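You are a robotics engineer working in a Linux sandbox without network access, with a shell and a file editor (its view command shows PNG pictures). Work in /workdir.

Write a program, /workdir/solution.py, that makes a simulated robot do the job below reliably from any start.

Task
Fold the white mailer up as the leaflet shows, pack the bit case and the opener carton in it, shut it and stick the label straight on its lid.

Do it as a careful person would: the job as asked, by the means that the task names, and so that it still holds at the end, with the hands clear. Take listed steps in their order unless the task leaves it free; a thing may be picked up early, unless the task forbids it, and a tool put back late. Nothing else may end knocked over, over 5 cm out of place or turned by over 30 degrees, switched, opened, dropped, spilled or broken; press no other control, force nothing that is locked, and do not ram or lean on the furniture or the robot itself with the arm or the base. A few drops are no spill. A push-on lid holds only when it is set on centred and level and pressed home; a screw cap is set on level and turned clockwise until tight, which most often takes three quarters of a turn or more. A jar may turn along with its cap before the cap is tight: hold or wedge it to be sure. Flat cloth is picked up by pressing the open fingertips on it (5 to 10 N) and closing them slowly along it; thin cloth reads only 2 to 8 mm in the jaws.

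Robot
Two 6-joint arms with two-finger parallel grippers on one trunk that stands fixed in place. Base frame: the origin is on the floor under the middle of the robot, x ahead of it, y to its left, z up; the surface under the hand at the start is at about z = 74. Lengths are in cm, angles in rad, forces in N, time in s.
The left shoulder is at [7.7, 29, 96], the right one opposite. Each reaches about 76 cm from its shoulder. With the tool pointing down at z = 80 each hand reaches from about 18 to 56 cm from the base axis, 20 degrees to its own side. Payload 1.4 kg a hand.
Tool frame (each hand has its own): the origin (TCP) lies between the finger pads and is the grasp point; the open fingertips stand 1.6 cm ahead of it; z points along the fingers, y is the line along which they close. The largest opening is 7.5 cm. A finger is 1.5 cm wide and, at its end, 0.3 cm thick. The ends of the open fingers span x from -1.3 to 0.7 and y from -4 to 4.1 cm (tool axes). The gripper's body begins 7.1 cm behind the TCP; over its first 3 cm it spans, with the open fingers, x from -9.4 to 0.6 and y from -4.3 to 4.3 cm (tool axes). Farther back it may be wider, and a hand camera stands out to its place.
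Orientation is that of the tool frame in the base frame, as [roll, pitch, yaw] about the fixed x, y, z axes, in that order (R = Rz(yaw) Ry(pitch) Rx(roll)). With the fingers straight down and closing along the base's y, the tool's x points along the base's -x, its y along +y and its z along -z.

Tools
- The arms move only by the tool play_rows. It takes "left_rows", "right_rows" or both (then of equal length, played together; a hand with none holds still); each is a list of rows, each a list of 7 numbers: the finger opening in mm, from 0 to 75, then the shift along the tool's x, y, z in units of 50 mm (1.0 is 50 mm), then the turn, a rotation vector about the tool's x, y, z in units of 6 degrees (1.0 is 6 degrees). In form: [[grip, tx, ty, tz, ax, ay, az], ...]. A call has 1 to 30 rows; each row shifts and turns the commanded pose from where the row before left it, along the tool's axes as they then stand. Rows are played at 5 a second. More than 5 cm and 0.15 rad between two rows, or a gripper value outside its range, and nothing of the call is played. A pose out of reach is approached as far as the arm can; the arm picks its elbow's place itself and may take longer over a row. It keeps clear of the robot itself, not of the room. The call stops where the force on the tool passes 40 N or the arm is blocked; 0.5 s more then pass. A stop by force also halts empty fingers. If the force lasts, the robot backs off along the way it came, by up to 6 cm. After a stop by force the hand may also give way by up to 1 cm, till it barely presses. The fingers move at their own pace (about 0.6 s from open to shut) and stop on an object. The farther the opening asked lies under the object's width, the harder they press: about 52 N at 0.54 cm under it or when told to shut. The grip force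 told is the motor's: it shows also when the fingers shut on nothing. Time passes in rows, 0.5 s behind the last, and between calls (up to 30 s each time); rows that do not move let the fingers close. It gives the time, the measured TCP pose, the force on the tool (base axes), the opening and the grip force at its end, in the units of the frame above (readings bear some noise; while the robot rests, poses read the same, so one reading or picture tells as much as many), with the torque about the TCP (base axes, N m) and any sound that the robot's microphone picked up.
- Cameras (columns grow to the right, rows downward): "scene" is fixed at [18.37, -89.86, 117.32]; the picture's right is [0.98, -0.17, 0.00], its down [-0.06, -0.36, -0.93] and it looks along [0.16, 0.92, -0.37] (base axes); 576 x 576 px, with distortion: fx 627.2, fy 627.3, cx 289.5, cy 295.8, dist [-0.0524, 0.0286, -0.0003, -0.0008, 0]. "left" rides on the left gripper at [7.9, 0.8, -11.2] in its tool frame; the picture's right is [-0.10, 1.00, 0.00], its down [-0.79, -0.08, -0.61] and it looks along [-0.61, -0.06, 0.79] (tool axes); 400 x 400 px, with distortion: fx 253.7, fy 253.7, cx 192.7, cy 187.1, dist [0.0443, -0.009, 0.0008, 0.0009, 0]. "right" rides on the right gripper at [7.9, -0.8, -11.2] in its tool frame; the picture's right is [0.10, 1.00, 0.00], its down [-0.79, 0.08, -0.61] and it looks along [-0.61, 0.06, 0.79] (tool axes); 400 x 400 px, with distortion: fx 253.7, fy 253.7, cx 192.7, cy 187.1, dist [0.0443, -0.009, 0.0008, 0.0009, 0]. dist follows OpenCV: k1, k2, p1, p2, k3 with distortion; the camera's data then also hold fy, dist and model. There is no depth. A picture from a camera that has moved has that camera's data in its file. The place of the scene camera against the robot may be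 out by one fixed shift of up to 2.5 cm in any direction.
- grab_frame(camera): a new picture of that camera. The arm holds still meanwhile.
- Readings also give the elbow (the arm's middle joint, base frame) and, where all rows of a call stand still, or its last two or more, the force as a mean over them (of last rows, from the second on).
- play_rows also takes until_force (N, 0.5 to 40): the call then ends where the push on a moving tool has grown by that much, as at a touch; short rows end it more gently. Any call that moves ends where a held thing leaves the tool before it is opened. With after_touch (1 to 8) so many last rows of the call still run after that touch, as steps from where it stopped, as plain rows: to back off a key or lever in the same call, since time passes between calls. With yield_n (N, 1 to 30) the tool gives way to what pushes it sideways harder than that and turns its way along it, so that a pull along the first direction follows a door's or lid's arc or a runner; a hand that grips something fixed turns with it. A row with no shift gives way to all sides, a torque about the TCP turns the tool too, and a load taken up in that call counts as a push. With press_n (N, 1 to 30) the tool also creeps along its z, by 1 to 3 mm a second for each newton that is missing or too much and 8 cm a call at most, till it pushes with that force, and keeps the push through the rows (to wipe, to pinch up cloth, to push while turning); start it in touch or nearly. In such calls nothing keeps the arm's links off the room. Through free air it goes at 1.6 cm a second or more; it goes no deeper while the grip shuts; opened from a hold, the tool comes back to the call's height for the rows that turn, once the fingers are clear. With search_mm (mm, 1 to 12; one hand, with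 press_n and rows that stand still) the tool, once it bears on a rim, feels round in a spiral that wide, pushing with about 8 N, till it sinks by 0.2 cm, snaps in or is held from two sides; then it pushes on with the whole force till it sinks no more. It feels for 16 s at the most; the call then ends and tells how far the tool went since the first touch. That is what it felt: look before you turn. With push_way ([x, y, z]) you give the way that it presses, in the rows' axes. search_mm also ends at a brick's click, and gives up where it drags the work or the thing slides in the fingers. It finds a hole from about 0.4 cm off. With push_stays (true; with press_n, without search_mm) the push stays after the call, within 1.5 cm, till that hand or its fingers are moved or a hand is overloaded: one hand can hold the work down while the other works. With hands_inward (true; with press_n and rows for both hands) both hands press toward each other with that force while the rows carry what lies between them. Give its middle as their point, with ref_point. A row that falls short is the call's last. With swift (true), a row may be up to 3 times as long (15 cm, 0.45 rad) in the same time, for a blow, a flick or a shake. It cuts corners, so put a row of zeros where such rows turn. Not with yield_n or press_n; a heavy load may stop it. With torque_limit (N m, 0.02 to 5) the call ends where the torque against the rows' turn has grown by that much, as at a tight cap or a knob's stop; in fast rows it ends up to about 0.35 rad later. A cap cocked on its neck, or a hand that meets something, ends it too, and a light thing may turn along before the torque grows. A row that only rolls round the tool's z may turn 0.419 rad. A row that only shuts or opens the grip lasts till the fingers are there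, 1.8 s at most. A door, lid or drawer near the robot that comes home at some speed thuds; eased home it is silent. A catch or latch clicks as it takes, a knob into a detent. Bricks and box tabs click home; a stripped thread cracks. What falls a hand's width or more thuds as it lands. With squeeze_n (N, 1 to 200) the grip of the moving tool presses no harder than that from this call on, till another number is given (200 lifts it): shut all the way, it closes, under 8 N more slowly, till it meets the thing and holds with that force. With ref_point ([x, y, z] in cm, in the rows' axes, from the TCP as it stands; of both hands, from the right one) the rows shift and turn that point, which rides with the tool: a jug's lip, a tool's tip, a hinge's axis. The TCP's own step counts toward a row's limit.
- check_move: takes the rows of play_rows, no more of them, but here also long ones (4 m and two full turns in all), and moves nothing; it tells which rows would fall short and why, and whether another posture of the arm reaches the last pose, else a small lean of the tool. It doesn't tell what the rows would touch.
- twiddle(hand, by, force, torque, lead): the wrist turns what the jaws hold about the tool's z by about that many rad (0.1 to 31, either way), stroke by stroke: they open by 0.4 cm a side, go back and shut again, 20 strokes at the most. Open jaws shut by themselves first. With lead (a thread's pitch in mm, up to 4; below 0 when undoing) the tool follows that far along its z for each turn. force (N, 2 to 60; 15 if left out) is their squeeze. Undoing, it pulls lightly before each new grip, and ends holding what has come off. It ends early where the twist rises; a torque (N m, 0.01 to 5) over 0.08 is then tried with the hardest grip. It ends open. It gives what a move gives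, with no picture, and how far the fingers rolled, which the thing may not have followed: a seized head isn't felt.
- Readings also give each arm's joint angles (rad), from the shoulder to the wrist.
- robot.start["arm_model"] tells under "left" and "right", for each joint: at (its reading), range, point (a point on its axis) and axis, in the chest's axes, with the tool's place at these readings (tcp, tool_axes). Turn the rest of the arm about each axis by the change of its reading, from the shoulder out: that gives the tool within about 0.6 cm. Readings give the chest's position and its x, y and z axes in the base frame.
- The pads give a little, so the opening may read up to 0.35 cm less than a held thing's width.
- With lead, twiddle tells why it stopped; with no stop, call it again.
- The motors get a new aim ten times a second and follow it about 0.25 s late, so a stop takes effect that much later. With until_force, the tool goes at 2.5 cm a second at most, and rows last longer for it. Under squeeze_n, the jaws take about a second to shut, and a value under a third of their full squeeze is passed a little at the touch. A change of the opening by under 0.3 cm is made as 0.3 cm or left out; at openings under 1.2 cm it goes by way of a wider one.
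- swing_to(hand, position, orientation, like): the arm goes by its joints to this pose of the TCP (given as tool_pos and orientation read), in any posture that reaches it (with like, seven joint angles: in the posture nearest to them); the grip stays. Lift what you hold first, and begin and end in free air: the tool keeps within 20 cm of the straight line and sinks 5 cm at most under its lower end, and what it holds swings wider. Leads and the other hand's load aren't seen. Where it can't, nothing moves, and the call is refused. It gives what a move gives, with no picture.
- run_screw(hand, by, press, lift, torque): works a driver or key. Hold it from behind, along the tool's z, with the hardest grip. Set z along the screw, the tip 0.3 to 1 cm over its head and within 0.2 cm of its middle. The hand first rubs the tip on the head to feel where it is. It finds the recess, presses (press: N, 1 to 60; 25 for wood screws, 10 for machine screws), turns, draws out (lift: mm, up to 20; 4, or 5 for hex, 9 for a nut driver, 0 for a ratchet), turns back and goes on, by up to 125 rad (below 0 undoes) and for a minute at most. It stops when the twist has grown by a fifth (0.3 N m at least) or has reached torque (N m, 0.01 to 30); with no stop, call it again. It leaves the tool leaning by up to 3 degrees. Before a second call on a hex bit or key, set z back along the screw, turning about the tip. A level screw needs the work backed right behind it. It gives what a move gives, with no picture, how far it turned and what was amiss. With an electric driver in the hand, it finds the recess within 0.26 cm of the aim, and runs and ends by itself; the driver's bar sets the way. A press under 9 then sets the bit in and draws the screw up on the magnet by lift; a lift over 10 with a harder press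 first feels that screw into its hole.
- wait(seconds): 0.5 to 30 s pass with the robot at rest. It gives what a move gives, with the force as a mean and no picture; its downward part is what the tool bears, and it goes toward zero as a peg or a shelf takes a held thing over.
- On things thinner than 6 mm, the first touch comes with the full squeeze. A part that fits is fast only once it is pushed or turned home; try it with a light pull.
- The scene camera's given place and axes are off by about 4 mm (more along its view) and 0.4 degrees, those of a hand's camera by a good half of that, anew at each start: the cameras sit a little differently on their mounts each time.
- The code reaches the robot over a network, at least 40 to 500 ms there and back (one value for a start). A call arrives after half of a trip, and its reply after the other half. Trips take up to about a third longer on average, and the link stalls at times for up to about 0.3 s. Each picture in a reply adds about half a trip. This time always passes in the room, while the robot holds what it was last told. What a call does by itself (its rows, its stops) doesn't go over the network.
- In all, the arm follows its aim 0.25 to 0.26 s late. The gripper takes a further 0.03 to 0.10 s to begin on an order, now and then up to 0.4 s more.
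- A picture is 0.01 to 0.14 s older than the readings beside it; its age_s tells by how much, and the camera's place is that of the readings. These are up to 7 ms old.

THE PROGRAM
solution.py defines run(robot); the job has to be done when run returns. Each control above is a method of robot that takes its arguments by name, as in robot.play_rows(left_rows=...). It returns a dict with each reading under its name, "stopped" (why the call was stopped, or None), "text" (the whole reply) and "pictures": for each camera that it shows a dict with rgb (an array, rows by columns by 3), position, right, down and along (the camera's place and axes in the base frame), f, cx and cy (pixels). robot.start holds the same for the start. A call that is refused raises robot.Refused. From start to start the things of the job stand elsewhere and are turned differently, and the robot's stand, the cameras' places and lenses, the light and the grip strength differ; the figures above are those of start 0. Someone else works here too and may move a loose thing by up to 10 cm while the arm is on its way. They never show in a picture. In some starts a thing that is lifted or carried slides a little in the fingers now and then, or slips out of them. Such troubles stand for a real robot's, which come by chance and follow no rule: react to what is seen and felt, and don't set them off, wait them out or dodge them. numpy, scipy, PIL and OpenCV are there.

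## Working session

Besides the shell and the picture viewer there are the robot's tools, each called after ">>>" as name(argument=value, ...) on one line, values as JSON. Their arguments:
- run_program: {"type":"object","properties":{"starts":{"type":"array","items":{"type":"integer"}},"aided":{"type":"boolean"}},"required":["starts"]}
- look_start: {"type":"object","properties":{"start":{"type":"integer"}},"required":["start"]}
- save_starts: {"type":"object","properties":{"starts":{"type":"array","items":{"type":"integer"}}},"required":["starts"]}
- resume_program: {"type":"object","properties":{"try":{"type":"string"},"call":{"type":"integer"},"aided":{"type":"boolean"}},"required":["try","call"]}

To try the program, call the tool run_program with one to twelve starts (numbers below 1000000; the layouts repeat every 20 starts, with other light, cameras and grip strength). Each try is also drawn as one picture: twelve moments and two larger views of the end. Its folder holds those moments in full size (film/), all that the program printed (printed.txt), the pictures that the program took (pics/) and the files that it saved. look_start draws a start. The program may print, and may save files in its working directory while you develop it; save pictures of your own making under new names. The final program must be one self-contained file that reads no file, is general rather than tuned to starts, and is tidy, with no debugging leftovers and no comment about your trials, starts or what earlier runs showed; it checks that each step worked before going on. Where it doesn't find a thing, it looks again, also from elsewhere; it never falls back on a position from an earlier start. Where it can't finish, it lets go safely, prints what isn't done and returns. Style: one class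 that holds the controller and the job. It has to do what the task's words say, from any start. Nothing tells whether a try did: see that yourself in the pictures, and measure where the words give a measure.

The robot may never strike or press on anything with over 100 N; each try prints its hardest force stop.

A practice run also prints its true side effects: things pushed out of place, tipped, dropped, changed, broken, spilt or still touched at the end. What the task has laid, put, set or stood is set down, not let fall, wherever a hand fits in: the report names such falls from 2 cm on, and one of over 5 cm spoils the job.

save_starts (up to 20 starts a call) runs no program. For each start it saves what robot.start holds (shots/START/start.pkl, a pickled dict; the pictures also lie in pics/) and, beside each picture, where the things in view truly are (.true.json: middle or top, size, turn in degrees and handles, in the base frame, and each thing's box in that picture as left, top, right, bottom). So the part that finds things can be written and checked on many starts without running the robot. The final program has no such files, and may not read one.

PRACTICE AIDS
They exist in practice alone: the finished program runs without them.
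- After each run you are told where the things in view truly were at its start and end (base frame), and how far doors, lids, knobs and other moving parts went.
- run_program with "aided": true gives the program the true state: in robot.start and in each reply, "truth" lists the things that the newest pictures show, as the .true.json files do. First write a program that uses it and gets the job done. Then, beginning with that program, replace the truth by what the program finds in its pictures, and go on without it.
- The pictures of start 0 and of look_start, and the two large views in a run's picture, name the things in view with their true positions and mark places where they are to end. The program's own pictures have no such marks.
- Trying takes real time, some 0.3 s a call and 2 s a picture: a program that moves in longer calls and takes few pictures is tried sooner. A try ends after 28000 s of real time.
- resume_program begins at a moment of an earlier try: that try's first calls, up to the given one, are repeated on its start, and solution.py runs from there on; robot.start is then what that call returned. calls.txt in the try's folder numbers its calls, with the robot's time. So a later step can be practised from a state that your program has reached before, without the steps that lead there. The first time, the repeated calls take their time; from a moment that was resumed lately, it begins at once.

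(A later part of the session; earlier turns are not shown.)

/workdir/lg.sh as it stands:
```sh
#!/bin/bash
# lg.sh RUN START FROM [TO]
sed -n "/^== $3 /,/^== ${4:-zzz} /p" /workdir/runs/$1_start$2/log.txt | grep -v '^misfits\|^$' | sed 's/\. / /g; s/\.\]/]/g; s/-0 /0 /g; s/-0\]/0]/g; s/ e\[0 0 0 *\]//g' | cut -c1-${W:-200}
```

View /workdir/tmp/edges.png

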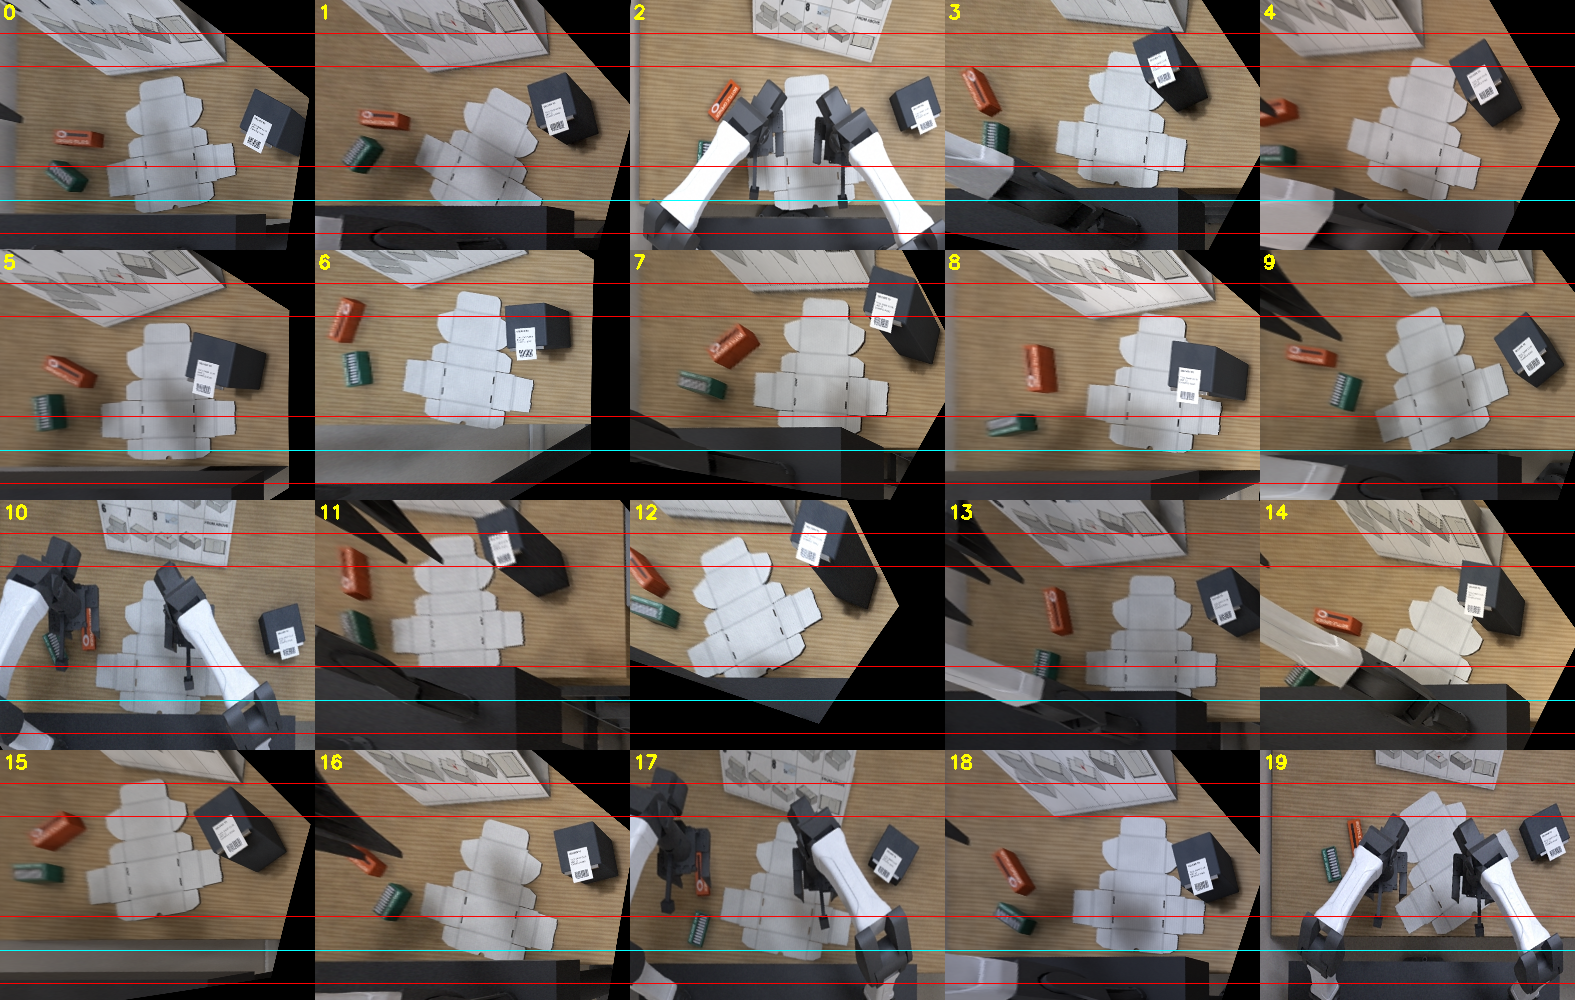

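```bash
cd /workdir && ./lg.sh 123 20 clear | head -24; ls runs/123_start20/*.pkl | head; echo; W=230 ./lg.sh 123 27 left right | tail -42
```

```text
== clear call 19
20 [24] clear_table:1220 L[13.5 35.9 21.7] e[0.2 0 0 ] F[-1 0 -2] o7.51 | box[ 0  0 0]
22 [26] clear_table:1220 L[3.9 27.2 21.7] e[-0.1 -0.1 0 ] F[4 -2 1] o7.51 
24 [28] clear_table:1220 L[6.1 34.4 11.8] e[0 -0.1 0.1] F[-4 1 0] o7.51 
found bit case [26.7 31.5 56.3] error [-0.38, -0.08] 0.2 pictures 3
26 [30] clear_table:1220 L[13.6 35.9 21.7] e[0.2 0 0 ] F[5 -1 1] o7.51 
28 [32] clear_table:1220 L[15.6 27.3 11.7] e[-0.1 0 0.1] F[-6 1 -1] o7.51 
30 [34] clear_table:1220 L[15.7 28.7 11.5] e[-0.1 -0.1 -0.1] F[4 -3 0] o7.51 
32 [36] clear_table:1220 L[15.9 29.2 11.6] e[0 -0.1 0 ] F[2 -2 -1] o7.51 
34 [39] clear_table:1220 L[4 27.5 21.6] e[0.1 0.2 0 ] F[3 -1 2] o7.51 
36 [42] clear_table:1220 L[15.8 27 11.8] e[0.1 0.1 0.2] F[-5 2 0] o7.51 
38 [43] clear_table:1220 L[15.6 28.4 11.5] e[-0.1 -0.1 -0.1] F[4 -2 -1] o7.51 
40 [45] clear_table:1220 L[15.8 29.1 11.5] e[-0.1 -0.1 -0.1] F[4 -3 1] o7.51 
42 [48] clear_table:1220 L[18.4 27.1 20.4] e[0 0.1 -0.1] F[1 0 -1] o7.51 
44 [51] clear_table:1220 L[18.6 39.4 20.6] e[0.2 -0.1 0.1] F[3 1 1] o7.51 
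46 [55] clear_table:1220 L[9.3 45.6 22.3] e[0 -0.1 0.1] F[3 0 0] o7.51 
48 [58] clear_table:1220 L[15.5 27.2 11.8] e[-0.1 -0.2 0.1] F[-6 1 1] o7.51 
50 [59] clear_table:1220 L[15.4 28.7 11.4] e[-0.3 -0.1 -0.2] F[2 -2 -1] o7.51 
52 [61] clear_table:1220 L[15.9 29.3 11.6] F[1 -1 0] o7.51 
!!!! FAIL make room the opener carton was not found ['clear_table:1220']
55 [63] back_out:1011 L[15.9 29.3 11.6] F[0 -2 0] o7.51 
56 [64] back_out:1016 L[17.1 28.3 18.3] e[0 0.3 -0.1] F[-6 3 -2] o7.51 
57 [65] back_out:1011 R[12.4 -18.7 12.6] e[0 0 0.1] F[4 1 -2] o7.51 
58 [66] back_out:1016 R[11.5 -18.8 19.3] e[0 -0.1 -0.1] F[0 0 -2] o7.51 
runs/123_start20/ck_clear.pkl
runs/123_start20/ck_end.pkl
runs/123_start20/ck_prepare.pkl
runs/123_start20/fail_054.pkl
runs/123_start20/fail_093.pkl
runs/123_start20/fail_132.pkl
runs/123_start20/fail_171.pkl
runs/123_start20/fail_209.pkl
runs/123_start20/fail_247.pkl
runs/123_start20/find_025.pkl

217 [328] fold_ears:1453 L[-2.7 15.6 6.1] e[-0.1 0.1 0 ] F[0 -1 -2] o0.0 | Lfe 81
218 [329] fold_side:1528 L[-1 20.8 14.8] e[0 -0.2 -0.2] F[0 0 -2] o7.5 
221 LOOK fold_side:1529 [41.1 3.7 9.3] back82 w0.02 284/342 ERR [0.1 0.1 0 ] Lfe+5 Rbe+4
222 [334] raise_flap:1465 L[-1 24.9 1.2] e[0 0.1 0.2] F[-1 0 1] o0.0 | box[-0.1 -0.1  0 ]
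223 [336] raise_flap:1468 R[-7.3 -4.5 6.2] e[-0.4 0 -0.3] F[1 1 -4] o0.24 | front 62 Rfe -30 box[-0.3 -0.4 -1.1]t3
224 [338] raise_flap:1469 L[-0.9 20.9 0.8] e[0.1 0.3 -0.1] F[0 2 1] o0.0 | box[-0.2 -0.6 -1.1]t3
225 [341] raise_flap:1470 R[-5.4 -4.7 3.3] e[0 -0.2 0 ] F[-2 -6 20] o0.24 | front 90 Louter 2 Ltop 3 Linner 3 box[ 0.3 -0.3 -0.6]
226 [341] raise_flap:1472 L[-0.6 21 1.4] e[0.4 0.8 -0.6] F[3 6 -3] o0.0 | Ltop 7 Linner 7
229 LOOK raise_flap:1474 [41.3 3.3 8.7] front90 Louter3 Rfe-31 w0.02 178/206 ERR [-0.2 -0.2 0.1] Lfe+5 Rbe+4
230 [345] raise_flap:1476 L[-0.9 15.8 2.1] e[0.1 0.1 0 ] F[4 2 -2] o0.0 | Louter 17 Ltop 18 Linner 17 box[ 0.2  0.1 -0.5]t1
231 [347] roll_flap:1482 L[-1 13.2 3.9] e[0 0.3 -0.3] F[4 3 -3] o0.0 | Lfe 85 Louter 45 Ltop 7 Linner 7
232 [348] roll_flap:1484 L[-1.2 12.2 5 ] e[-0.2 0.3 -0.4] F[2 2 -6] o1.98 | Lfe 88 Louter 70 box[ 0.2  0.2 -0.5]t1
233 [349] roll_flap:1484 L[-1.1 11 6.4] e[-0.1 0.2 -0.1] F[1 2 -2] o3.78 | Lbe 88 Louter 85
234 [350] roll_flap:1484 L[-1 9.8 7.5] e[0 0 0.2] F[0 2 4] o5.58 | Lfe 90 Louter 90 Ltop 12 Linner 10
235 [352] roll_flap:1485 L[-0.7 7 6.1] e[0.3 -0.1 0.4] F[-2 3 2] o5.97 | Lbe 90 Ltop 65 Linner 24
236 [353] roll_flap:1490 L[-0.6 6.7 5.4] e[0.4 -0.2 0.4] F[0 3 2] o5.97 | Ltop 67 Linner 33
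237 [354] roll_flap:1490 L[-0.6 6.8 4.4] e[0.4 -0.4 0.4] F[-1 3 3] o5.1 | Ltop 70 Linner 50
238 [355] roll_flap:1490 L[-0.7 7 3.7] e[0.3 -0.5 0.5] F[-1 2 2] o4.59 | Linner 61
239 [357] roll_flap:1490 L[-0.7 7.7 3 ] e[0.3 -0.2 0.4] F[3 -2 0] o3.81 | Ltop 72 Linner 78
240 [358] roll_flap:1490 L[-0.8 8.2 2.7] e[0.2 -0.1 0.3] F[3 -2 1] o3.0 | back 82 Louter 89 Linner 88
241 [359] roll_flap:1491 L[-0.8 8.8 2.7] e[0.2 0.2 0.3] F[-5 11 3] o0.96 | Louter 90 Ltop 67 Linner 113
242 [360] roll_flap:1492 L[-0.7 8.9 2.7] e[0.3 -0.1 0.3] F[3 -5 1] o0.84 | Ltop 61 Linner 119
243 [362] seat_tabs:1499 L[-0.7 8.8 2.7] e[0.3 -0.2 0.3] F[1 -2 0] o1.35 | Linner 113
244 [364] seat_tabs:1500 L[2.6 8.9 2.4] e[-0.4 -0.1 0 ] F[-2 -1 2] o1.35 | Ltop 64
245 [365] seat_tabs:1504 L[3 8.8 1.7] e[0 -0.2 0.3] F[-1 0 2] o1.35 | Ltop 65 Linner 110
246 [366] seat_tabs:1505 L[3 8.9 1.6] e[0 -0.1 0.2] F[-3 3 1] o0.87 | Ltop 67 Linner 113
247 [368] seat_tabs:1509 L[2.9 8.8 1.5] e[-0.1 -0.2 0.3] F[-2 0 4] o1.11 | Ltop 69 Linner 108
248 [369] seat_tabs:1509 L[2.8 8.8 1.4] e[-0.2 -0.2 0.2] F[-5 4 14] o1.05 
249 [370] seat_tabs:1509 L[2.8 8.8 1.3] e[-0.2 -0.2 0.2] F[-2 3 21] o1.05 
250 [370] seat_tabs:1509 L[2.7 8.8 1.3] e[-0.3 -0.2 0.3] F[-2 3 26] o1.05 
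251 [371] seat_tabs:1509 L[2.7 8.8 1.1] e[-0.3 -0.2 0.2] F[-4 4 30] o1.05 
252 [372] seat_tabs:1509 L[2.6 9 0.8] e[-0.4 0 0 ] F[-7 5 31] o1.05 
253 [373] seat_tabs:1509 L[3 8.8 1.4] F[-5 3 20] o1.05  !! stopped in row 1 (left hand): the force on the tool passed its limit at 43 N (the readings are from after the stop); the commanded pose is now the measured one stopped in 
!!!! FAIL fold the left side a move was stopped (stopped in row 1 (left hand): the force on the tool passed its limit at 43 N (the readings are from after the stop); the commanded pose is now the measured one) ['fold_side:1534', '
255 [374] back_out:1011 L[2.9 8.8 1.4] F[-6 4 19] o1.05 
256 [376] back_out:1016 L[-2.2 14.1 13.4] e[-0.2 5.1 -1.6] F[14 2 -33] o1.71 | front 91 back 84 Ltop 63 Router 7 Rtop 4 box[-3.6  7.9  7.6]t25
257 [378] back_out:1011 R[-8.1 1.5 9 ] e[-0.1 0.6 1.5] F[-10 -2 8] o0.3 | box[-3.6  7.9  6.4]t26
258 [379] back_out:1013 R[-8.5 1.7 9.3] F[-2 -1 1] o2.79 | Linner 116 Rfe -24 Router 0 Rtop 0 box[-4.1  6.1  3.4]t13 !! stopped in row 1 (left hand): the held thing left the tool; the commanded pose is now the measured one stopped
259 [381] back_out:1016 R[-7.2 -4.5 14.7] e[-0.2 0 -0.3] F[0 0 -3] o2.79 | Ltop 64 Rfe -8 Rbe -37 box[-3.6  4.8  3.4]t10
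260 [384] review:1860 L[-1.3 22.2 15.5] e[-0.3 1.2 0.5] F[-3 1 -2] o7.5 R[-0.7 -20.9 15.2] e[0.3 0.1 0.2] F[2 -1 0] o7.5 | Lfe 88 Lbe 86 Louter 52 Ltop 39 Linner 67 box[-3.6  5.2  3.2]
263 LOOK review:1861 [37.2 8.1 11.4] Louter96 Rfe-13 w0.03 261/331 ERR [0.2 0.2 -0.6] Louter+45 Ltop-31 Linner-58
== right call 263
```

```bash
cd /workdir && for s in 21 22 23 24 25 28 29; do echo "## $s"; W=170 ./lg.sh 123 $s left tuck | grep 'seat_tabs:150[5-9]\|seat_tabs:151[0-2]\|roll_flap:1492' | sed 's/seat_tabs:15//; s/ heard: / /' | cut -d' ' -f1,3- ; done | cut -c1-130
```

```text
## 21
296 roll_flap:1492 L[-0.4 9 2.8] e[0.6 0 0.4] F[0 -2 7] o0.81 | Ltop 60 Linner 120
300 05 L[3.1 9 1.6] e[0.1 0 0.2] F[-2 -1 4] o0.9 | Ltop 63 Linner 117
301 09 L[3 9 1.5] e[0 0 0.2] F[-4 2 14] o0.9 | Ltop 65
302 09 L[3 9.1 1.4] e[0 0.1 0.3] F[-2 -1 17] o0.9 | Ltop 66 Linner 113
303 09 L[3 9.1 1.3] e[0 0.1 0.2] F[-6 3 22] o0.93 | Ltop 71 Linner 109
304 09 L[3 9 1.3] e[0 0 0.3] F[-11 5 28] o0.93 | Ltop 73 Linner 107
305 09 L[3 9.1 1.2] e[0 0.1 0.3] F[-7 2 28] o0.93 | Ltop 77 Linner 103
306 09 L[2.9 9.2 0.9] e[-0.1 0.2 0.1] F[-9 5 29] o0.93 | Ltop 80 Linner 100 click, click
307 12 L[3.1 9 1.6] e[0.1 0 0 ] F[1 -1 -5] o0.93 
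358 roll_flap:1492 R[-0.5 -8.3 2.9] e[0.5 0.7 0.5] F[5 9 2] o0.87 | Rtop 68 Rinner 112 box[0.2 0.6 0.1]
362 05 R[2.4 -8.6 1.8] F[0 2 3] o1.08 | Rinner 108 box[0.9 0.2 2.3] !! stopped in row 1 (right hand): the held thing left the tool
363 07 R[2.4 -8.6 1.8] F[-2 -2 0] o1.08 | front 88 Rtop 74 Rinner 105
364 09 R[2.5 -8.8 0.9] e[-0.5 0.2 -0.4] F[-4 -3 6] o1.08 | Rtop 81 Rinner 98 click, click
365 12 R[2.6 -8.7 1.2] e[-0.4 0.3 -0.4] F[1 3 -2] o1.08 
## 22
228 roll_flap:1492 L[-0.5 8.8 2.7] e[0.5 -0.2 0.3] F[3 -4 1] o0.83 | Ltop 61 Linner 119
232 05 L[2.9 9 1.5] e[-0.1 0 0.1] F[-1 -2 3] o0.93 | Ltop 69
233 09 L[2.8 8.9 1.4] e[-0.2 -0.1 0.2] F[0 0 12] o0.93 | Ltop 71 Linner 109
234 09 L[2.9 9 1.3] e[-0.1 0 0.2] F[-3 -2 15] o0.93 | Ltop 74 Linner 106
235 09 L[2.9 9 1.2] e[-0.1 0 0.2] F[-6 -2 21] o0.93 | Ltop 79 Linner 102
236 09 L[2.8 9 1.1] e[-0.2 0 0.1] F[-13 3 28] o0.93 | Ltop 81 Linner 99 click, click
237 12 L[2.9 8.9 1.5] e[-0.1 -0.1 -0.1] F[0 -1 -4] o0.93 
288 roll_flap:1492 R[-0.5 -8.6 2.8] e[0.5 0.4 0.4] F[4 6 1] o0.83 | Rtop 62 Rinner 118
292 05 R[2.8 -8.8 2 ] F[-2 -1 1] o0.93 | Rtop 71 Rinner 109 !! stopped in row 1 (right hand): the held thing left the tool; the co
293 09 R[2.9 -8.9 1.5] e[-0.1 0.1 0.2] F[-4 -1 12] o0.96 | Rtop 80 Rinner 100
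294 09 R[2.9 -8.8 1.2] e[-0.1 0.2 0.1] F[-6 -5 14] o0.99  click, click
295 12 R[3 -8.8 1.4] F[0 1 0] o0.96  !! stopped in row 2 (right hand): the held thing left the tool; the commanded pose is now the
## 23
213 roll_flap:1492 L[-0.5 8.9 2.7] e[0.5 -0.1 0.3] F[3 -4 0] o0.83 | Ltop 60 Linner 120
217 05 L[3.1 9 1.7] e[0.1 0 0.3] F[-1 -1 3] o0.92 | Ltop 62 Linner 118
218 09 L[3.1 9 1.5] e[0.1 0 0.3] F[-6 1 11] o0.92 
219 09 L[3 9 1.5] e[0 0 0.3] F[-4 1 16] o0.92 | Ltop 64 Linner 116
220 09 L[3 9 1.4] e[0 0 0.3] F[-8 2 19] o0.92 | Ltop 68 Linner 112
221 09 L[3 9 1.3] e[0 0 0.3] F[-5 0 24] o0.92 | Ltop 71 Linner 109
222 09 L[2.9 9.1 1.2] e[-0.1 0.1 0.3] F[-7 2 29] o0.92 
223 09 L[2.8 9.2 0.9] e[-0.2 0.2 0 ] F[-7 1 29] o0.92 | Ltop 76 Linner 104
224 09 L[2.8 9.2 0.8] e[-0.2 0.2 0 ] F[-5 -1 32] o0.92 | Ltop 78 Linner 102
225 09 L[2.8 9.2 0.7] e[-0.2 0.2 0 ] F[-9 1 37] o0.92 | Ltop 80 Linner 100 click, click
226 12 L[3 9 1.7] e[0 0 0.1] F[2 -2 -8] o0.94 | box[ 0.1  0.2 -0.4]t1
277 roll_flap:1492 R[-0.4 -8.1 2.8] e[0.6 0.9 0.4] F[2 9 -1] o0.88 | Rtop 70 Rinner 110
281 05 R[2.8 -8.8 1.7] F[-1 0 0] o0.94 | Rtop 74 Rinner 106 !! stopped in row 1 (right hand): the held thing left the tool; the co
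282 09 R[2.9 -8.8 1.2] e[-0.1 0.2 -0.1] F[-1 0 5] o0.95 | Rtop 76 Rinner 104
283 09 R[2.8 -8.9 0.9] e[-0.2 0.1 -0.2] F[-1 -2 8] o0.95 | Rtop 80 Rinner 100 click, click
284 12 R[2.9 -8.8 1.3] e[-0.1 0.2 -0.3] F[0 2 -4] o0.95 
## 24
207 roll_flap:1492 L[-0.7 9 2.7] e[0.3 0 0.3] F[3 -3 2] o0.84 | Ltop 61 Linner 119
211 05 L[3 9 1.6] e[0 0 0.2] F[-2 2 4] o0.92 | Linner 111
212 09 L[2.9 9 1.5] e[-0.1 0 0.2] F[1 0 9] o0.92 | Ltop 70
213 09 L[2.9 9 1.4] e[-0.1 0 0.2] F[-2 2 13] o0.92 | Ltop 73 Linner 108
214 09 L[2.9 9 1.3] e[-0.1 0 0.2] F[-3 0 17] o0.92 | Ltop 75 Linner 105
215 09 L[2.9 9 1.2] e[-0.1 0 0.2] F[-7 3 21] o0.92 | Ltop 81 Linner 100 click, click
216 12 L[3.1 9.1 1.5] e[0.1 0.1 -0.1] F[-2 -1 -3] o0.92 
267 roll_flap:1492 R[-0.5 -8.4 2.8] e[0.5 0.6 0.4] F[5 8 1] o0.86 | Rtop 63 Rinner 116
272 05 R[3.1 -8.8 2 ] F[0 -1 0] o1.01 | Rinner 110 !! stopped in row 1 (right hand): the held thing left the tool; the commanded p
273 07 R[3.1 -8.8 2 ] F[0 0 1] o1.01 
274 09 R[3.1 -8.8 1.3] e[0.1 0.2 0.1] F[-3 -4 6] o1.03 
275 09 R[3 -8.7 1.3] e[0 0.3 0.1] F[-3 -4 9] o1.01 
276 09 R[3 -8.8 1.2] e[0 0.2 0.1] F[-1 -3 12] o1.03 
277 09 R[2.9 -8.8 1 ] e[-0.1 0.2 0 ] F[-3 -5 20] o1.03 
278 09 R[2.9 -8.8 1 ] e[-0.1 0.2 0.1] F[-1 -1 23] o1.03 
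279 09 R[3.1 -8.7 1.3] F[-1 0 6] o1.03  !! stopped in row 1 (right hand): the held thing left the tool; the commanded pose is now 
280 09 R[2.7 -9.1 0.6] e[-0.3 -0.1 -0.2] F[-1 1 28] o1.01 
281 09 R[2.6 -9.2 0.2] e[-0.4 -0.2 -0.5] F[-5 -6 30] o1.03 
282 09 R[2.6 -9.2 0.1] e[-0.4 -0.2 -0.5] F[-4 -3 35] o1.03 
283 12 R[3.2 -8.8 1.4] e[0.2 0.2 -0.2] F[3 5 -1] o1.01 
286 05 R[3 -8.8 1.3] e[0 0.2 -0.1] F[-2 -3 2] o0.88 | Rtop 72
287 09 R[3 -9 1.1] e[0 0 -0.1] F[1 2 14] o0.88 
288 09 R[2.9 -8.9 1.1] e[-0.1 0.1 -0.1] F[-1 0 15] o0.88 
289 09 R[2.9 -8.9 1 ] e[-0.1 0.1 -0.1] F[1 2 20] o0.88 
290 09 R[2.8 -8.9 0.9] e[-0.2 0.1 -0.1] F[-2 -2 21] o0.88 | Rinner 108
291 09 R[2.7 -8.9 0.9] e[-0.3 0.1 -0.1] F[-2 -2 24] o0.86 
292 09 R[2.8 -9.1 0.7] e[-0.2 -0.1 -0.2] F[-3 -3 26] o0.88 
293 09 R[2.6 -9.2 0.4] e[-0.4 -0.2 -0.3] F[-1 -1 28] o0.88 | Rtop 74
294 09 R[2.5 -9.3 0.2] e[-0.5 -0.3 -0.4] F[0 2 26] o0.88 | Rinner 106
295 09 R[2.5 -9.3 0.1] e[-0.5 -0.3 -0.5] F[-2 0 32] o0.88 
296 09 R[2.4 -9.3 0 ] e[-0.6 -0.3 -0.5] F[-4 -5 37] o0.88 
297 12 R[2.9 -8.8 1.4] e[-0.1 0.2 -0.2] F[2 5 -2] o0.88 | Rtop 76 Rinner 104
300 05 R[2.9 -8.9 1.2] e[-0.1 0.1 -0.2] F[-1 -2 0] o1.08 | Rtop 78 Rinner 101
301 09 R[2.8 -8.9 1.1] e[-0.2 0.1 -0.2] F[1 1 10] o1.08 | Rtop 81 Rinner 99 click, click
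302 12 R[2.7 -8.8 1.3] e[-0.3 0.2 -0.3] F[3 4 -1] o1.08 
## 25
234 roll_flap:1492 L[-0.6 8.8 2.7] e[0.4 -0.2 0.3] F[2 -6 1] o0.82 | Ltop 62 Linner 117
238 05 L[2.7 9 1.6] e[-0.3 0 0.2] F[-3 1 6] o0.92 | Linner 110
239 09 L[2.8 9 1.4] e[-0.2 0 0.1] F[-6 1 12] o0.92 | Ltop 73 Linner 107
240 09 L[2.7 9 1.3] e[-0.3 0 0.1] F[-5 1 16] o0.92 | Ltop 76 Linner 104
241 09 L[2.7 9 1.1] e[-0.3 0 0.1] F[-9 3 21] o0.92 | Ltop 81 Linner 99 click, click
242 12 L[2.9 9 1.5] e[-0.1 0 -0.1] F[-1 -2 -5] o0.92 
293 roll_flap:1492 R[-0.6 -8.4 2.8] e[0.4 0.6 0.4] F[5 9 2] o0.86 | Rtop 63 Rinner 116
297 05 R[2.6 -8.7 1.6] F[0 0 1] o1.02 | Rinner 109 !! stopped in row 1 (right hand): the held thing left the tool; the commanded p
298 07 R[2.6 -8.7 1.6] F[0 -1 1] o1.02 
299 09 R[2.7 -8.8 1.2] e[-0.3 0.2 0 ] F[-4 -4 9] o1.02 
300 09 R[2.7 -8.8 1.1] e[-0.3 0.2 0 ] F[-4 -2 12] o1.02 
301 09 R[2.7 -8.8 1 ] e[-0.3 0.2 -0.1] F[-2 1 18] o1.02 
302 09 R[2.6 -8.8 1 ] e[-0.4 0.2 0 ] F[-5 -4 20] o1.02 
303 09 R[2.6 -8.9 0.9] e[-0.4 0.1 0 ] F[-7 -5 25] o1.02 
304 09 R[2.5 -8.9 0.8] e[-0.5 0.1 -0.1] F[-5 -5 28] o1.02 
305 09 R[2.4 -9.1 0.4] e[-0.6 -0.1 -0.3] F[-3 -3 28] o1.02 
306 09 R[2.3 -9.2 0.1] e[-0.7 -0.2 -0.6] F[-5 -1 29] o1.02 
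307 09 R[2.2 -9.2 0 ] e[-0.8 -0.2 -0.6] F[-6 -6 33] o1.02 
308 12 R[2.8 -8.7 1.4] e[-0.2 0.3 -0.2] F[-1 1 -3] o1.02 
311 05 R[2.8 -8.8 1.3] e[-0.2 0.2 -0.1] F[-2 -2 1] o0.86 | Rinner 110
312 09 R[2.7 -8.9 1.2] e[-0.3 0.1 0 ] F[1 4 8] o0.86 
313 09 R[2.7 -8.9 1.1] e[-0.3 0.1 -0.1] F[1 5 13] o0.86 
314 09 R[2.7 -8.9 1 ] e[-0.3 0.1 -0.1] F[-1 3 18] o0.86 
315 09 R[2.6 -8.9 0.9] e[-0.4 0.1 -0.1] F[-2 2 20] o0.86 
316 09 R[2.6 -8.9 0.9] e[-0.4 0.1 -0.1] F[-6 -4 22] o0.86 
317 09 R[2.6 -9 0.7] e[-0.4 0 -0.2] F[-4 -1 27] o0.86 | Rtop 71
318 09 R[2.4 -9.1 0.4] e[-0.6 -0.1 -0.3] F[-5 -2 28] o0.86 
319 09 R[2.3 -9.2 0.2] e[-0.7 -0.2 -0.5] F[-3 0 30] o0.86 
320 09 R[2.3 -9.3 0 ] e[-0.7 -0.3 -0.6] F[-4 0 32] o0.86 | Rinner 108
321 09 R[2.3 -9.3 -0.1] e[-0.7 -0.3 -0.6] F[-6 0 37] o0.86 
322 12 R[2.9 -8.8 1.2] F[0 0 2] o0.89 | Rtop 87 Rinner 93 !! stopped in row 4 (right hand): the held thing left the tool; the comm
## 28
252 roll_flap:1492 L[-0.5 8.7 2.8] e[0.5 -0.3 0.4] F[1 -5 2] o0.85 | Ltop 63 Linner 117
256 05 L[3.1 8.9 1.6] e[0.1 -0.1 0.2] F[-1 0 4] o0.94 | Linner 111
257 09 L[3.1 8.9 1.5] e[0.1 -0.1 0.2] F[0 0 7] o0.94 
258 09 L[3 8.9 1.4] e[0 -0.1 0.2] F[-1 0 11] o0.94 | Ltop 75 Linner 105
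259 09 L[3 8.9 1.3] e[0 -0.1 0.2] F[-3 -1 17] o0.94 | Ltop 77 Linner 103
260 09 L[3.1 9 1.3] e[0.1 0 0.3] F[-7 1 19] o0.94 | Ltop 81 Linner 100 click, click
261 12 L[3.1 8.9 1.6] e[0.1 -0.1 0 ] F[1 -1 -5] o0.94 | box[ 0.1  0.1 -0.8]t1
312 roll_flap:1492 R[-0.5 -8.4 2.7] e[0.5 0.6 0.3] F[4 10 0] o0.87 | Rtop 70 Rinner 110
316 05 R[2.8 -8.9 1.8] F[-1 0 1] o0.94 | Rtop 74 Rinner 107 !! stopped in row 1 (right hand): the held thing left the tool; the co
317 09 R[2.9 -8.9 1.2] e[-0.1 0.1 0 ] F[-4 -4 6] o0.94 | Rtop 76 Rinner 104
318 09 R[2.8 -8.9 1.1] e[-0.2 0.1 -0.1] F[-3 -4 8] o0.94 | Rtop 80 Rinner 101
319 09 R[2.8 -8.9 1 ] e[-0.2 0.1 -0.1] F[-3 -5 13] o0.94  click, click
320 12 R[2.9 -8.9 1.4] e[-0.1 0.1 -0.2] F[-2 -1 -3] o0.94 
## 29
233 roll_flap:1492 L[-0.4 8.9 2.8] e[0.6 -0.1 0.4] F[2 -2 5] o0.84 | Ltop 62 Linner 118
237 05 L[2.9 9 1.5] e[-0.1 0 0.1] F[-2 1 6] o0.92 | Linner 111
238 09 L[2.9 9 1.4] e[-0.1 0 0.1] F[-3 2 14] o0.92 | Ltop 72 Linner 108
239 09 L[2.9 9 1.3] e[-0.1 0 0.1] F[-6 3 16] o0.95 | Ltop 80 Linner 101
240 09 L[2.9 9 1.2] e[-0.1 0 0.2] F[-6 4 16] o0.92 | Ltop 82 Linner 98 click, click
241 12 L[3 9 1.5] e[0 0 -0.1] F[0 -2 -4] o0.95 
292 roll_flap:1492 R[-0.7 -8.3 2.8] e[0.3 0.7 0.4] F[4 11 0] o0.87 | Rtop 62 Rinner 117 box[ 0.1  0.5 -0.3]
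296 05 R[2.6 -8.7 1.9] F[-1 0 1] o0.92 | Rinner 110 !! stopped in row 1 (right hand): the held thing left the tool; the commanded 
297 09 R[2.8 -8.8 1.3] e[-0.2 0.2 0.1] F[-4 -4 10] o0.95 | Rtop 78 Rinner 102
298 09 R[2.8 -8.8 1.1] e[-0.2 0.2 -0.1] F[-2 0 9] o0.95 
299 09 R[2.8 -8.8 0.9] e[-0.2 0.2 -0.2] F[-4 -3 13] o0.95 | Rtop 80 Rinner 100 click, click
300 12 R[2.9 -8.7 1.4] e[-0.1 0.3 -0.2] F[-1 2 -4] o0.95 
```

```bash
cd /workdir && sed -n 135,378p src/1_geometry.py
```

```text
    elbow = bend - np.arctan2(24.5, 6) + np.pi / 2
    q = vec(-side * swing, lift, elbow, pitch - lift - elbow + np.pi,
            np.pi / 2 - side * np.arcsin(np.clip(m[1, 2], -1, 1)), side * np.arctan2(m[1, 0], m[1, 1]))
    slack = min((q - JOINT_RANGE[:, 0]).min(), (JOINT_RANGE[:, 1] - q).min(), bend - 0.25 - max(stretch - 1, 0))
    return q, slack


def trunk_gap(tcp, axes):
    """How far the hand's camera and wrist stay from the robot's own foot."""
    points = tcp + np.array([(7.9, 0, -11.2), (-4.4, 0, -16.6), (-4.4, 0, -21)]) @ axes.T
    return np.maximum(points[:, 0] - 16, points[:, 2] - 86.5).min() - 3


def gravity_torques(hand, q):
    _, axes, points, directions = forward(hand, q)
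    centres = np.vstack([(points[1:4] + points[2:5]) / 2, points[4] + [axes @ (0, 0, 2), axes @ (0.5, 0, 9)]])
    levers = np.cross(centres[None] - points[:, None], -0.0981 * EZ)
    carried = np.arange(1, 6)[None] >= np.arange(6)[:, None]
    return (np.einsum('jlk,jk->jl', levers, directions) * carried) @ LINK_MASS


def true_pose(hand, q, torques, errors):
    """Where the TCP really is at these joint readings."""
    tcp, axes, points, _ = forward(hand, q + errors[:6] + (JOINT_SAG + errors[12:18]) * torques)
    trim = WRIST_TRIM @ np.r_[1, errors[3:6]] * (1, SIDE[hand], 1)
    stretch = (points[3] - points[1]) / 51.7
    tcp = tcp - stretch * 0.027 * trim[0] ** 2 / max(1 - stretch @ stretch, 0.05)    # the trim fails at full reach
    pivot, lean = vec(35, 0, TABLE), rotation(errors[21:24] + (0.0065 * SIDE[hand], -0.017, 0))
    return lean @ (tcp - pivot) + pivot + trim + errors[18:21], lean @ axes


# ---------------------------------------------------------------- the mailer

CARD = 0.26
FLOOR_X, WALL, LID = 5.4, 6.32, 10.43
LID_TOP = WALL + CARD / 2
SIZES = {'bit case': vec(10, 4.8, 1.9), 'opener carton': vec(12.8, 4.2, 1.8), 'label': vec(8, 5.8, 0)}
LEVELS = {'bit case': CARD, 'opener carton': CARD + SIZES['bit case'][2]}    # the carton lies on the case
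LABEL_HEIGHT = 7.5
LABEL_PLACE = vec(0, -1.75, LID_TOP)


def mailer_panels():
    """For each panel of the flat blank: its parent, a point and the direction of its crease, its outline."""
    def whole(half):
        return np.array(half + [(x, -y) for x, y in half[::-1]])

    panels = {
        'floor': (None, None, None, whole([(-5.4, 9.33), (5.4, 9.33)])),
        'front': ('floor', vec(-5.4, 0, 0), EY, whole([(-11.6, 9), (-5.4, 9)])),
        'back': ('floor', vec(5.4, 0, 0), -EY, whole([(5.4, 9), (11.72, 9)])),
        'lid': ('back', vec(11.72, 0, 0), -EY, whole([(11.72, 8.15), (22.15, 8.15)])),
        'tuck': ('lid', vec(22.15, 0, 0), -EY,
                 whole([(22.15, 7.75), (25.6, 7.75), (26.7, 7.45), (27.55, 6.6), (27.85, 5.5)]))}
    flaps = {
        'front ear': ('front', [(-11.45, 9), (-11.35, 11.3), (-9.95, 13.75), (-6.1, 13.75), (-5.75, 13.4),
                                (-5.75, 9)]),
        'back ear': ('back', [(5.75, 9), (5.75, 13.4), (6.1, 13.75), (9.95, 13.75), (11.4, 11.4), (11.55, 9)]),
        'wing': ('lid', [(12.05, 8.15), (12.05, 9), (12.35, 9.9), (13.1, 11), (14.4, 12.2), (16.5, 13.5),
                         (19.6, 13.5), (21.55, 8.15)]),
        'outer': ('floor', [(-5.55, 9.33), (-5.55, 15.65), (5.55, 15.65), (5.55, 9.33)]),
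        'top': ('{} outer', [(-5.2, 15.65), (-5.2, 16.32), (5.2, 16.32), (5.2, 15.65)]),
        'inner': ('{} top', [(-5.2, 16.32), (-4.85, 22.25), (4.85, 22.25), (5.2, 16.32)])}
    for hand, side in SIDE.items():
        for name, (parent, outline) in flaps.items():
            panels[f'{hand} {name}'] = (parent.format(hand), vec(0, side * outline[0][1], 0), side * EX,
                                        np.array(outline)[::side] * (1, side))
    return panels


PANELS = mailer_panels()


def panel_poses(folds):
    """For each panel, the turn and shift that take it from the flat blank to the given folds."""
    poses = {'floor': (np.eye(3), ORIGIN)}
    for name, (parent, point, direction, _) in PANELS.items():
        if parent:
            turn, shift = poses[parent]
            fold, crease = rotation(direction * np.radians(folds.get(name, 0))), point + EZ * CARD / 2
            poses[name] = turn @ fold, turn @ (crease - fold @ crease) + shift
    return poses


# ---------------------------------------------------------------- ways round the mailer

def tool(yaw=0, pitch=0, roll=0):
    """Fingers down, then rolled towards +y, pitched towards +x and turned about the vertical."""
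    return rot_z(yaw) @ rot_y(-pitch) @ rot_x(roll) @ DOWN


def sided(hand, point, yaw=0, pitch=0, roll=0):
    """A way that is given for the left hand, mirrored if it is for the right."""
    side = SIDE[hand]
    return vec(*point) * (1, side, 1), tool(side * yaw, pitch, side * roll)


def shifted(way, x=0, y=0, z=0):
    return (way[0] + vec(x, y, z), *way[1:])


def pushing(way, force):
    return way[0], way[1], -force * EZ


def by_finger(way, finger, grip):
    """The way that puts the inner face of one finger (+1 or -1 along the tool's y) at this way's point."""
    return (way[0] - way[1][:, 1] * finger * grip / 20, *way[1:])


def slope(angle):
    """Direction that rises from +X by this angle; slope(angle + 90) is a panel's inside."""
    return vec(cos(angle), 0, sin(angle))


def lid_crease(back):
    return vec(FLOOR_X, 0, CARD / 2) + WALL * slope(back)


def wing_reach(wing):
    """The y to which a fingertip on the table fits under the left wing, when that stands at this angle."""
    return 8.15 + max(0.55 / np.tan(np.radians(max(wing, 14))), 1)


def lid_lift(angle, grip=75, wing=None):
    """The left hand's lower finger under the lid, or its wing if given; the lid rises in line with the back wall."""
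    radius, y, pitch, tilt = (np.interp(angle, [0, 15, 30, 45, 60, 75], values) for values in (
        [11.6, 11.5, 11.5, 11.8, 12.3, 12.5], [7, 7, 7, 6.8, 6.6, 6.5],
        [112, 105, 92, 78, 60, 45], [-22, -18, -14, -10, -4, 0]))
    if wing is not None:
        radius, y, tilt = 11.6, wing_reach(wing), -22
    point = vec(FLOOR_X, y, CARD / 2) + radius * slope(angle)
    return by_finger((point, rot_y(90 - angle) @ tool(-90, pitch) @ rot_x(tilt)), 1, grip)


def lid_pinch(back, lid, force=0):
    """The left hand's pinch on the lid; both angles are taken from the table."""
    return pushing((lid_crease(back) + 6.2 * slope(lid) + 6.5 * EY, rot_y(90 - lid) @ tool(-90, 45)), force)


def back_push(angle, force=0, off=0.5):
    """The right fingertips on the outside of the back wall."""
    point = vec(FLOOR_X, -2.5, CARD / 2) + 5.2 * slope(angle) - off * slope(angle + 90)
    return point, tool(90, 22, 12) if off < 2 else tool(80, 30, 10), force * vec(-0.25, 0, -0.97)


def front_push(angle, force=0, radius=5.0):
    """The right fingertips on the outside of the front wall."""
    point = vec(-FLOOR_X, -5.5, CARD / 2) + radius * slope(180 - angle) + 0.5 * slope(270 - angle)
    axes = tool(90, np.interp(angle, [25, 110], [25, 32]), np.interp(angle, [25, 80, 150], [-36, -20, -10]))
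    return point, axes, force * vec(0.28, 0, -0.96)


def front_pinch(angle, force=0, radius=3.2, pitch=35, y=-4.5):
    """The right hand's pinch on the front wall."""
    point = vec(-FLOOR_X, y, CARD / 2) + radius * slope(180 - angle)
    return pushing((point, rot_y(angle - 90) @ tool(90, pitch)), force)


def side_pinch(hand, z=3.0, force=0, y=9.0, roll=0):
    """A pinch from above on the hand's own double side wall."""
    return pushing((vec(-1, SIDE[hand] * y, z), rot_x(SIDE[hand] * roll) @ tool(0, 33)), force)


def ear_point(hand, wall, angle, upright):
    """A point just outside the end of an ear of the 'front' or 'back' wall."""
    ear = f'{hand} {wall} ear'
    turn, shift = panel_poses({wall: upright, ear: angle})[ear]
    return turn @ (7.4 if wall == 'back' else -7.4, SIDE[hand] * 12.6, -0.6) + shift


def flap_push(hand, y, z, roll, pitch=0, grip=0):
    """The finger farther from the box under or against the long side flap."""
    side = SIDE[hand]
    return by_finger((vec(-1, side * y, z), rot_x(side * roll) @ tool(0, pitch)), side, grip)


def palm_press(hand, z, force=0):
    """The fingers slant down on both sides of the side wall, so that the palm between them meets its top."""
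    return pushing((vec(3, SIDE[hand] * 9, z), tool(0, 44)), force)


def astride(hand, inner, outer):
    """The way and the grip that put the fingertips at these (y, z) on both sides of a side wall."""
    span, middle = np.subtract(outer, inner), np.add(inner, outer) / 2
    roll = np.degrees(np.arctan2(span[1], span[0]))
    return side_pinch(hand, middle[1], y=middle[0], roll=roll), 10 * np.hypot(*span)


def tuck_pinch(back, lid, tuck, radius=2.2, y=-3.5):
    """The right hand's pinch on the tuck flap."""
    point = lid_crease(back) + LID * slope(lid) + radius * slope(lid + tuck) + y * EY
    return point, rot_y(90 - lid - tuck) @ tool(90, 46)


def wing_pinch(hand, back, lid, wing, depth=1.8, aside=0, along=5.3):
    """A pinch on the hand's own lid wing."""
    side = SIDE[hand]
    point = lid_crease(back) + along * slope(lid) + depth * sin(wing) * slope(lid + 90)
    point[1] = side * (8.15 + aside + depth * cos(wing))
    return point, rot_y(-lid) @ rot_x(side * (wing - 90)) @ tool(0, -3)


def wing_clamp(hand, back, lid, y, over, grip=None):
    """The way and the grip with one finger behind the lid and one on its wing, `over` above the lid."""
    side, skew = SIDE[hand], np.interp(lid, [80, 115], [12, 0])
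    if grip is None:
        grip = 10 * ((8.15 - y) * sin(skew) + (over + 0.2) * cos(skew))
    finger = lid_crease(back) + 4.8 * slope(lid) + over * slope(lid + 90) + side * y * EY
    across = cos(skew) * slope(lid + 90) - side * sin(skew) * EY
    return (finger - grip / 20 * across, rot_y(90 - lid) @ rot_z(side * skew) @ tool(-90 * side, 73)), grip


def lid_push(back, lid, force=0, off=0.6):
    """The left fingertips on the outside of the lid."""
    point = lid_crease(back) + 8 * slope(lid) - off * slope(lid + 90) + 1.2 * EY
    return pushing((point, tool(-90, 45)), force)


def tuck_push(back, lid, tuck, radius=3.8):
    """The right fingertips on the outside of the tuck flap."""
    angle = lid + tuck
    off = np.interp(angle, [180, 250], [0.6, 0.45])
    point = lid_crease(back) + LID * slope(lid) + radius * slope(angle) - off * slope(angle + 90) - 1.2 * EY
    return point, rot_y(-np.interp(angle, [190, 240], [0, 15])) @ tool(90, 45)


def lid_touch(hand, x, y=0, z=0, force=0):
    """The fingertips on the shut lid, this far from the middle of the label's place."""
    return pushing((LABEL_PLACE + (x, y, z + 0.4), tool(-90 * SIDE[hand], 46)), force)


def label_axes(droop, skew):
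    """Fingers along +X, closing up and down, then turned by skew and pointed down by droop."""
    return rot_y(droop) @ rot_z(skew) @ np.array([EY, EZ, EX]).T


def label_way(droop, hold, height):
    """The way, this high over the lid, that puts the label's far end in its place; hold is the grip's frame on it."""
    end = SIZES['label'][0] / 2
    x = end - np.sqrt((end - hold[0]) ** 2 - min(height, (end - hold[0]) * sin(droop)) ** 2)
    return LABEL_PLACE + (x, hold[1], height), label_axes(droop, hold[2])
```

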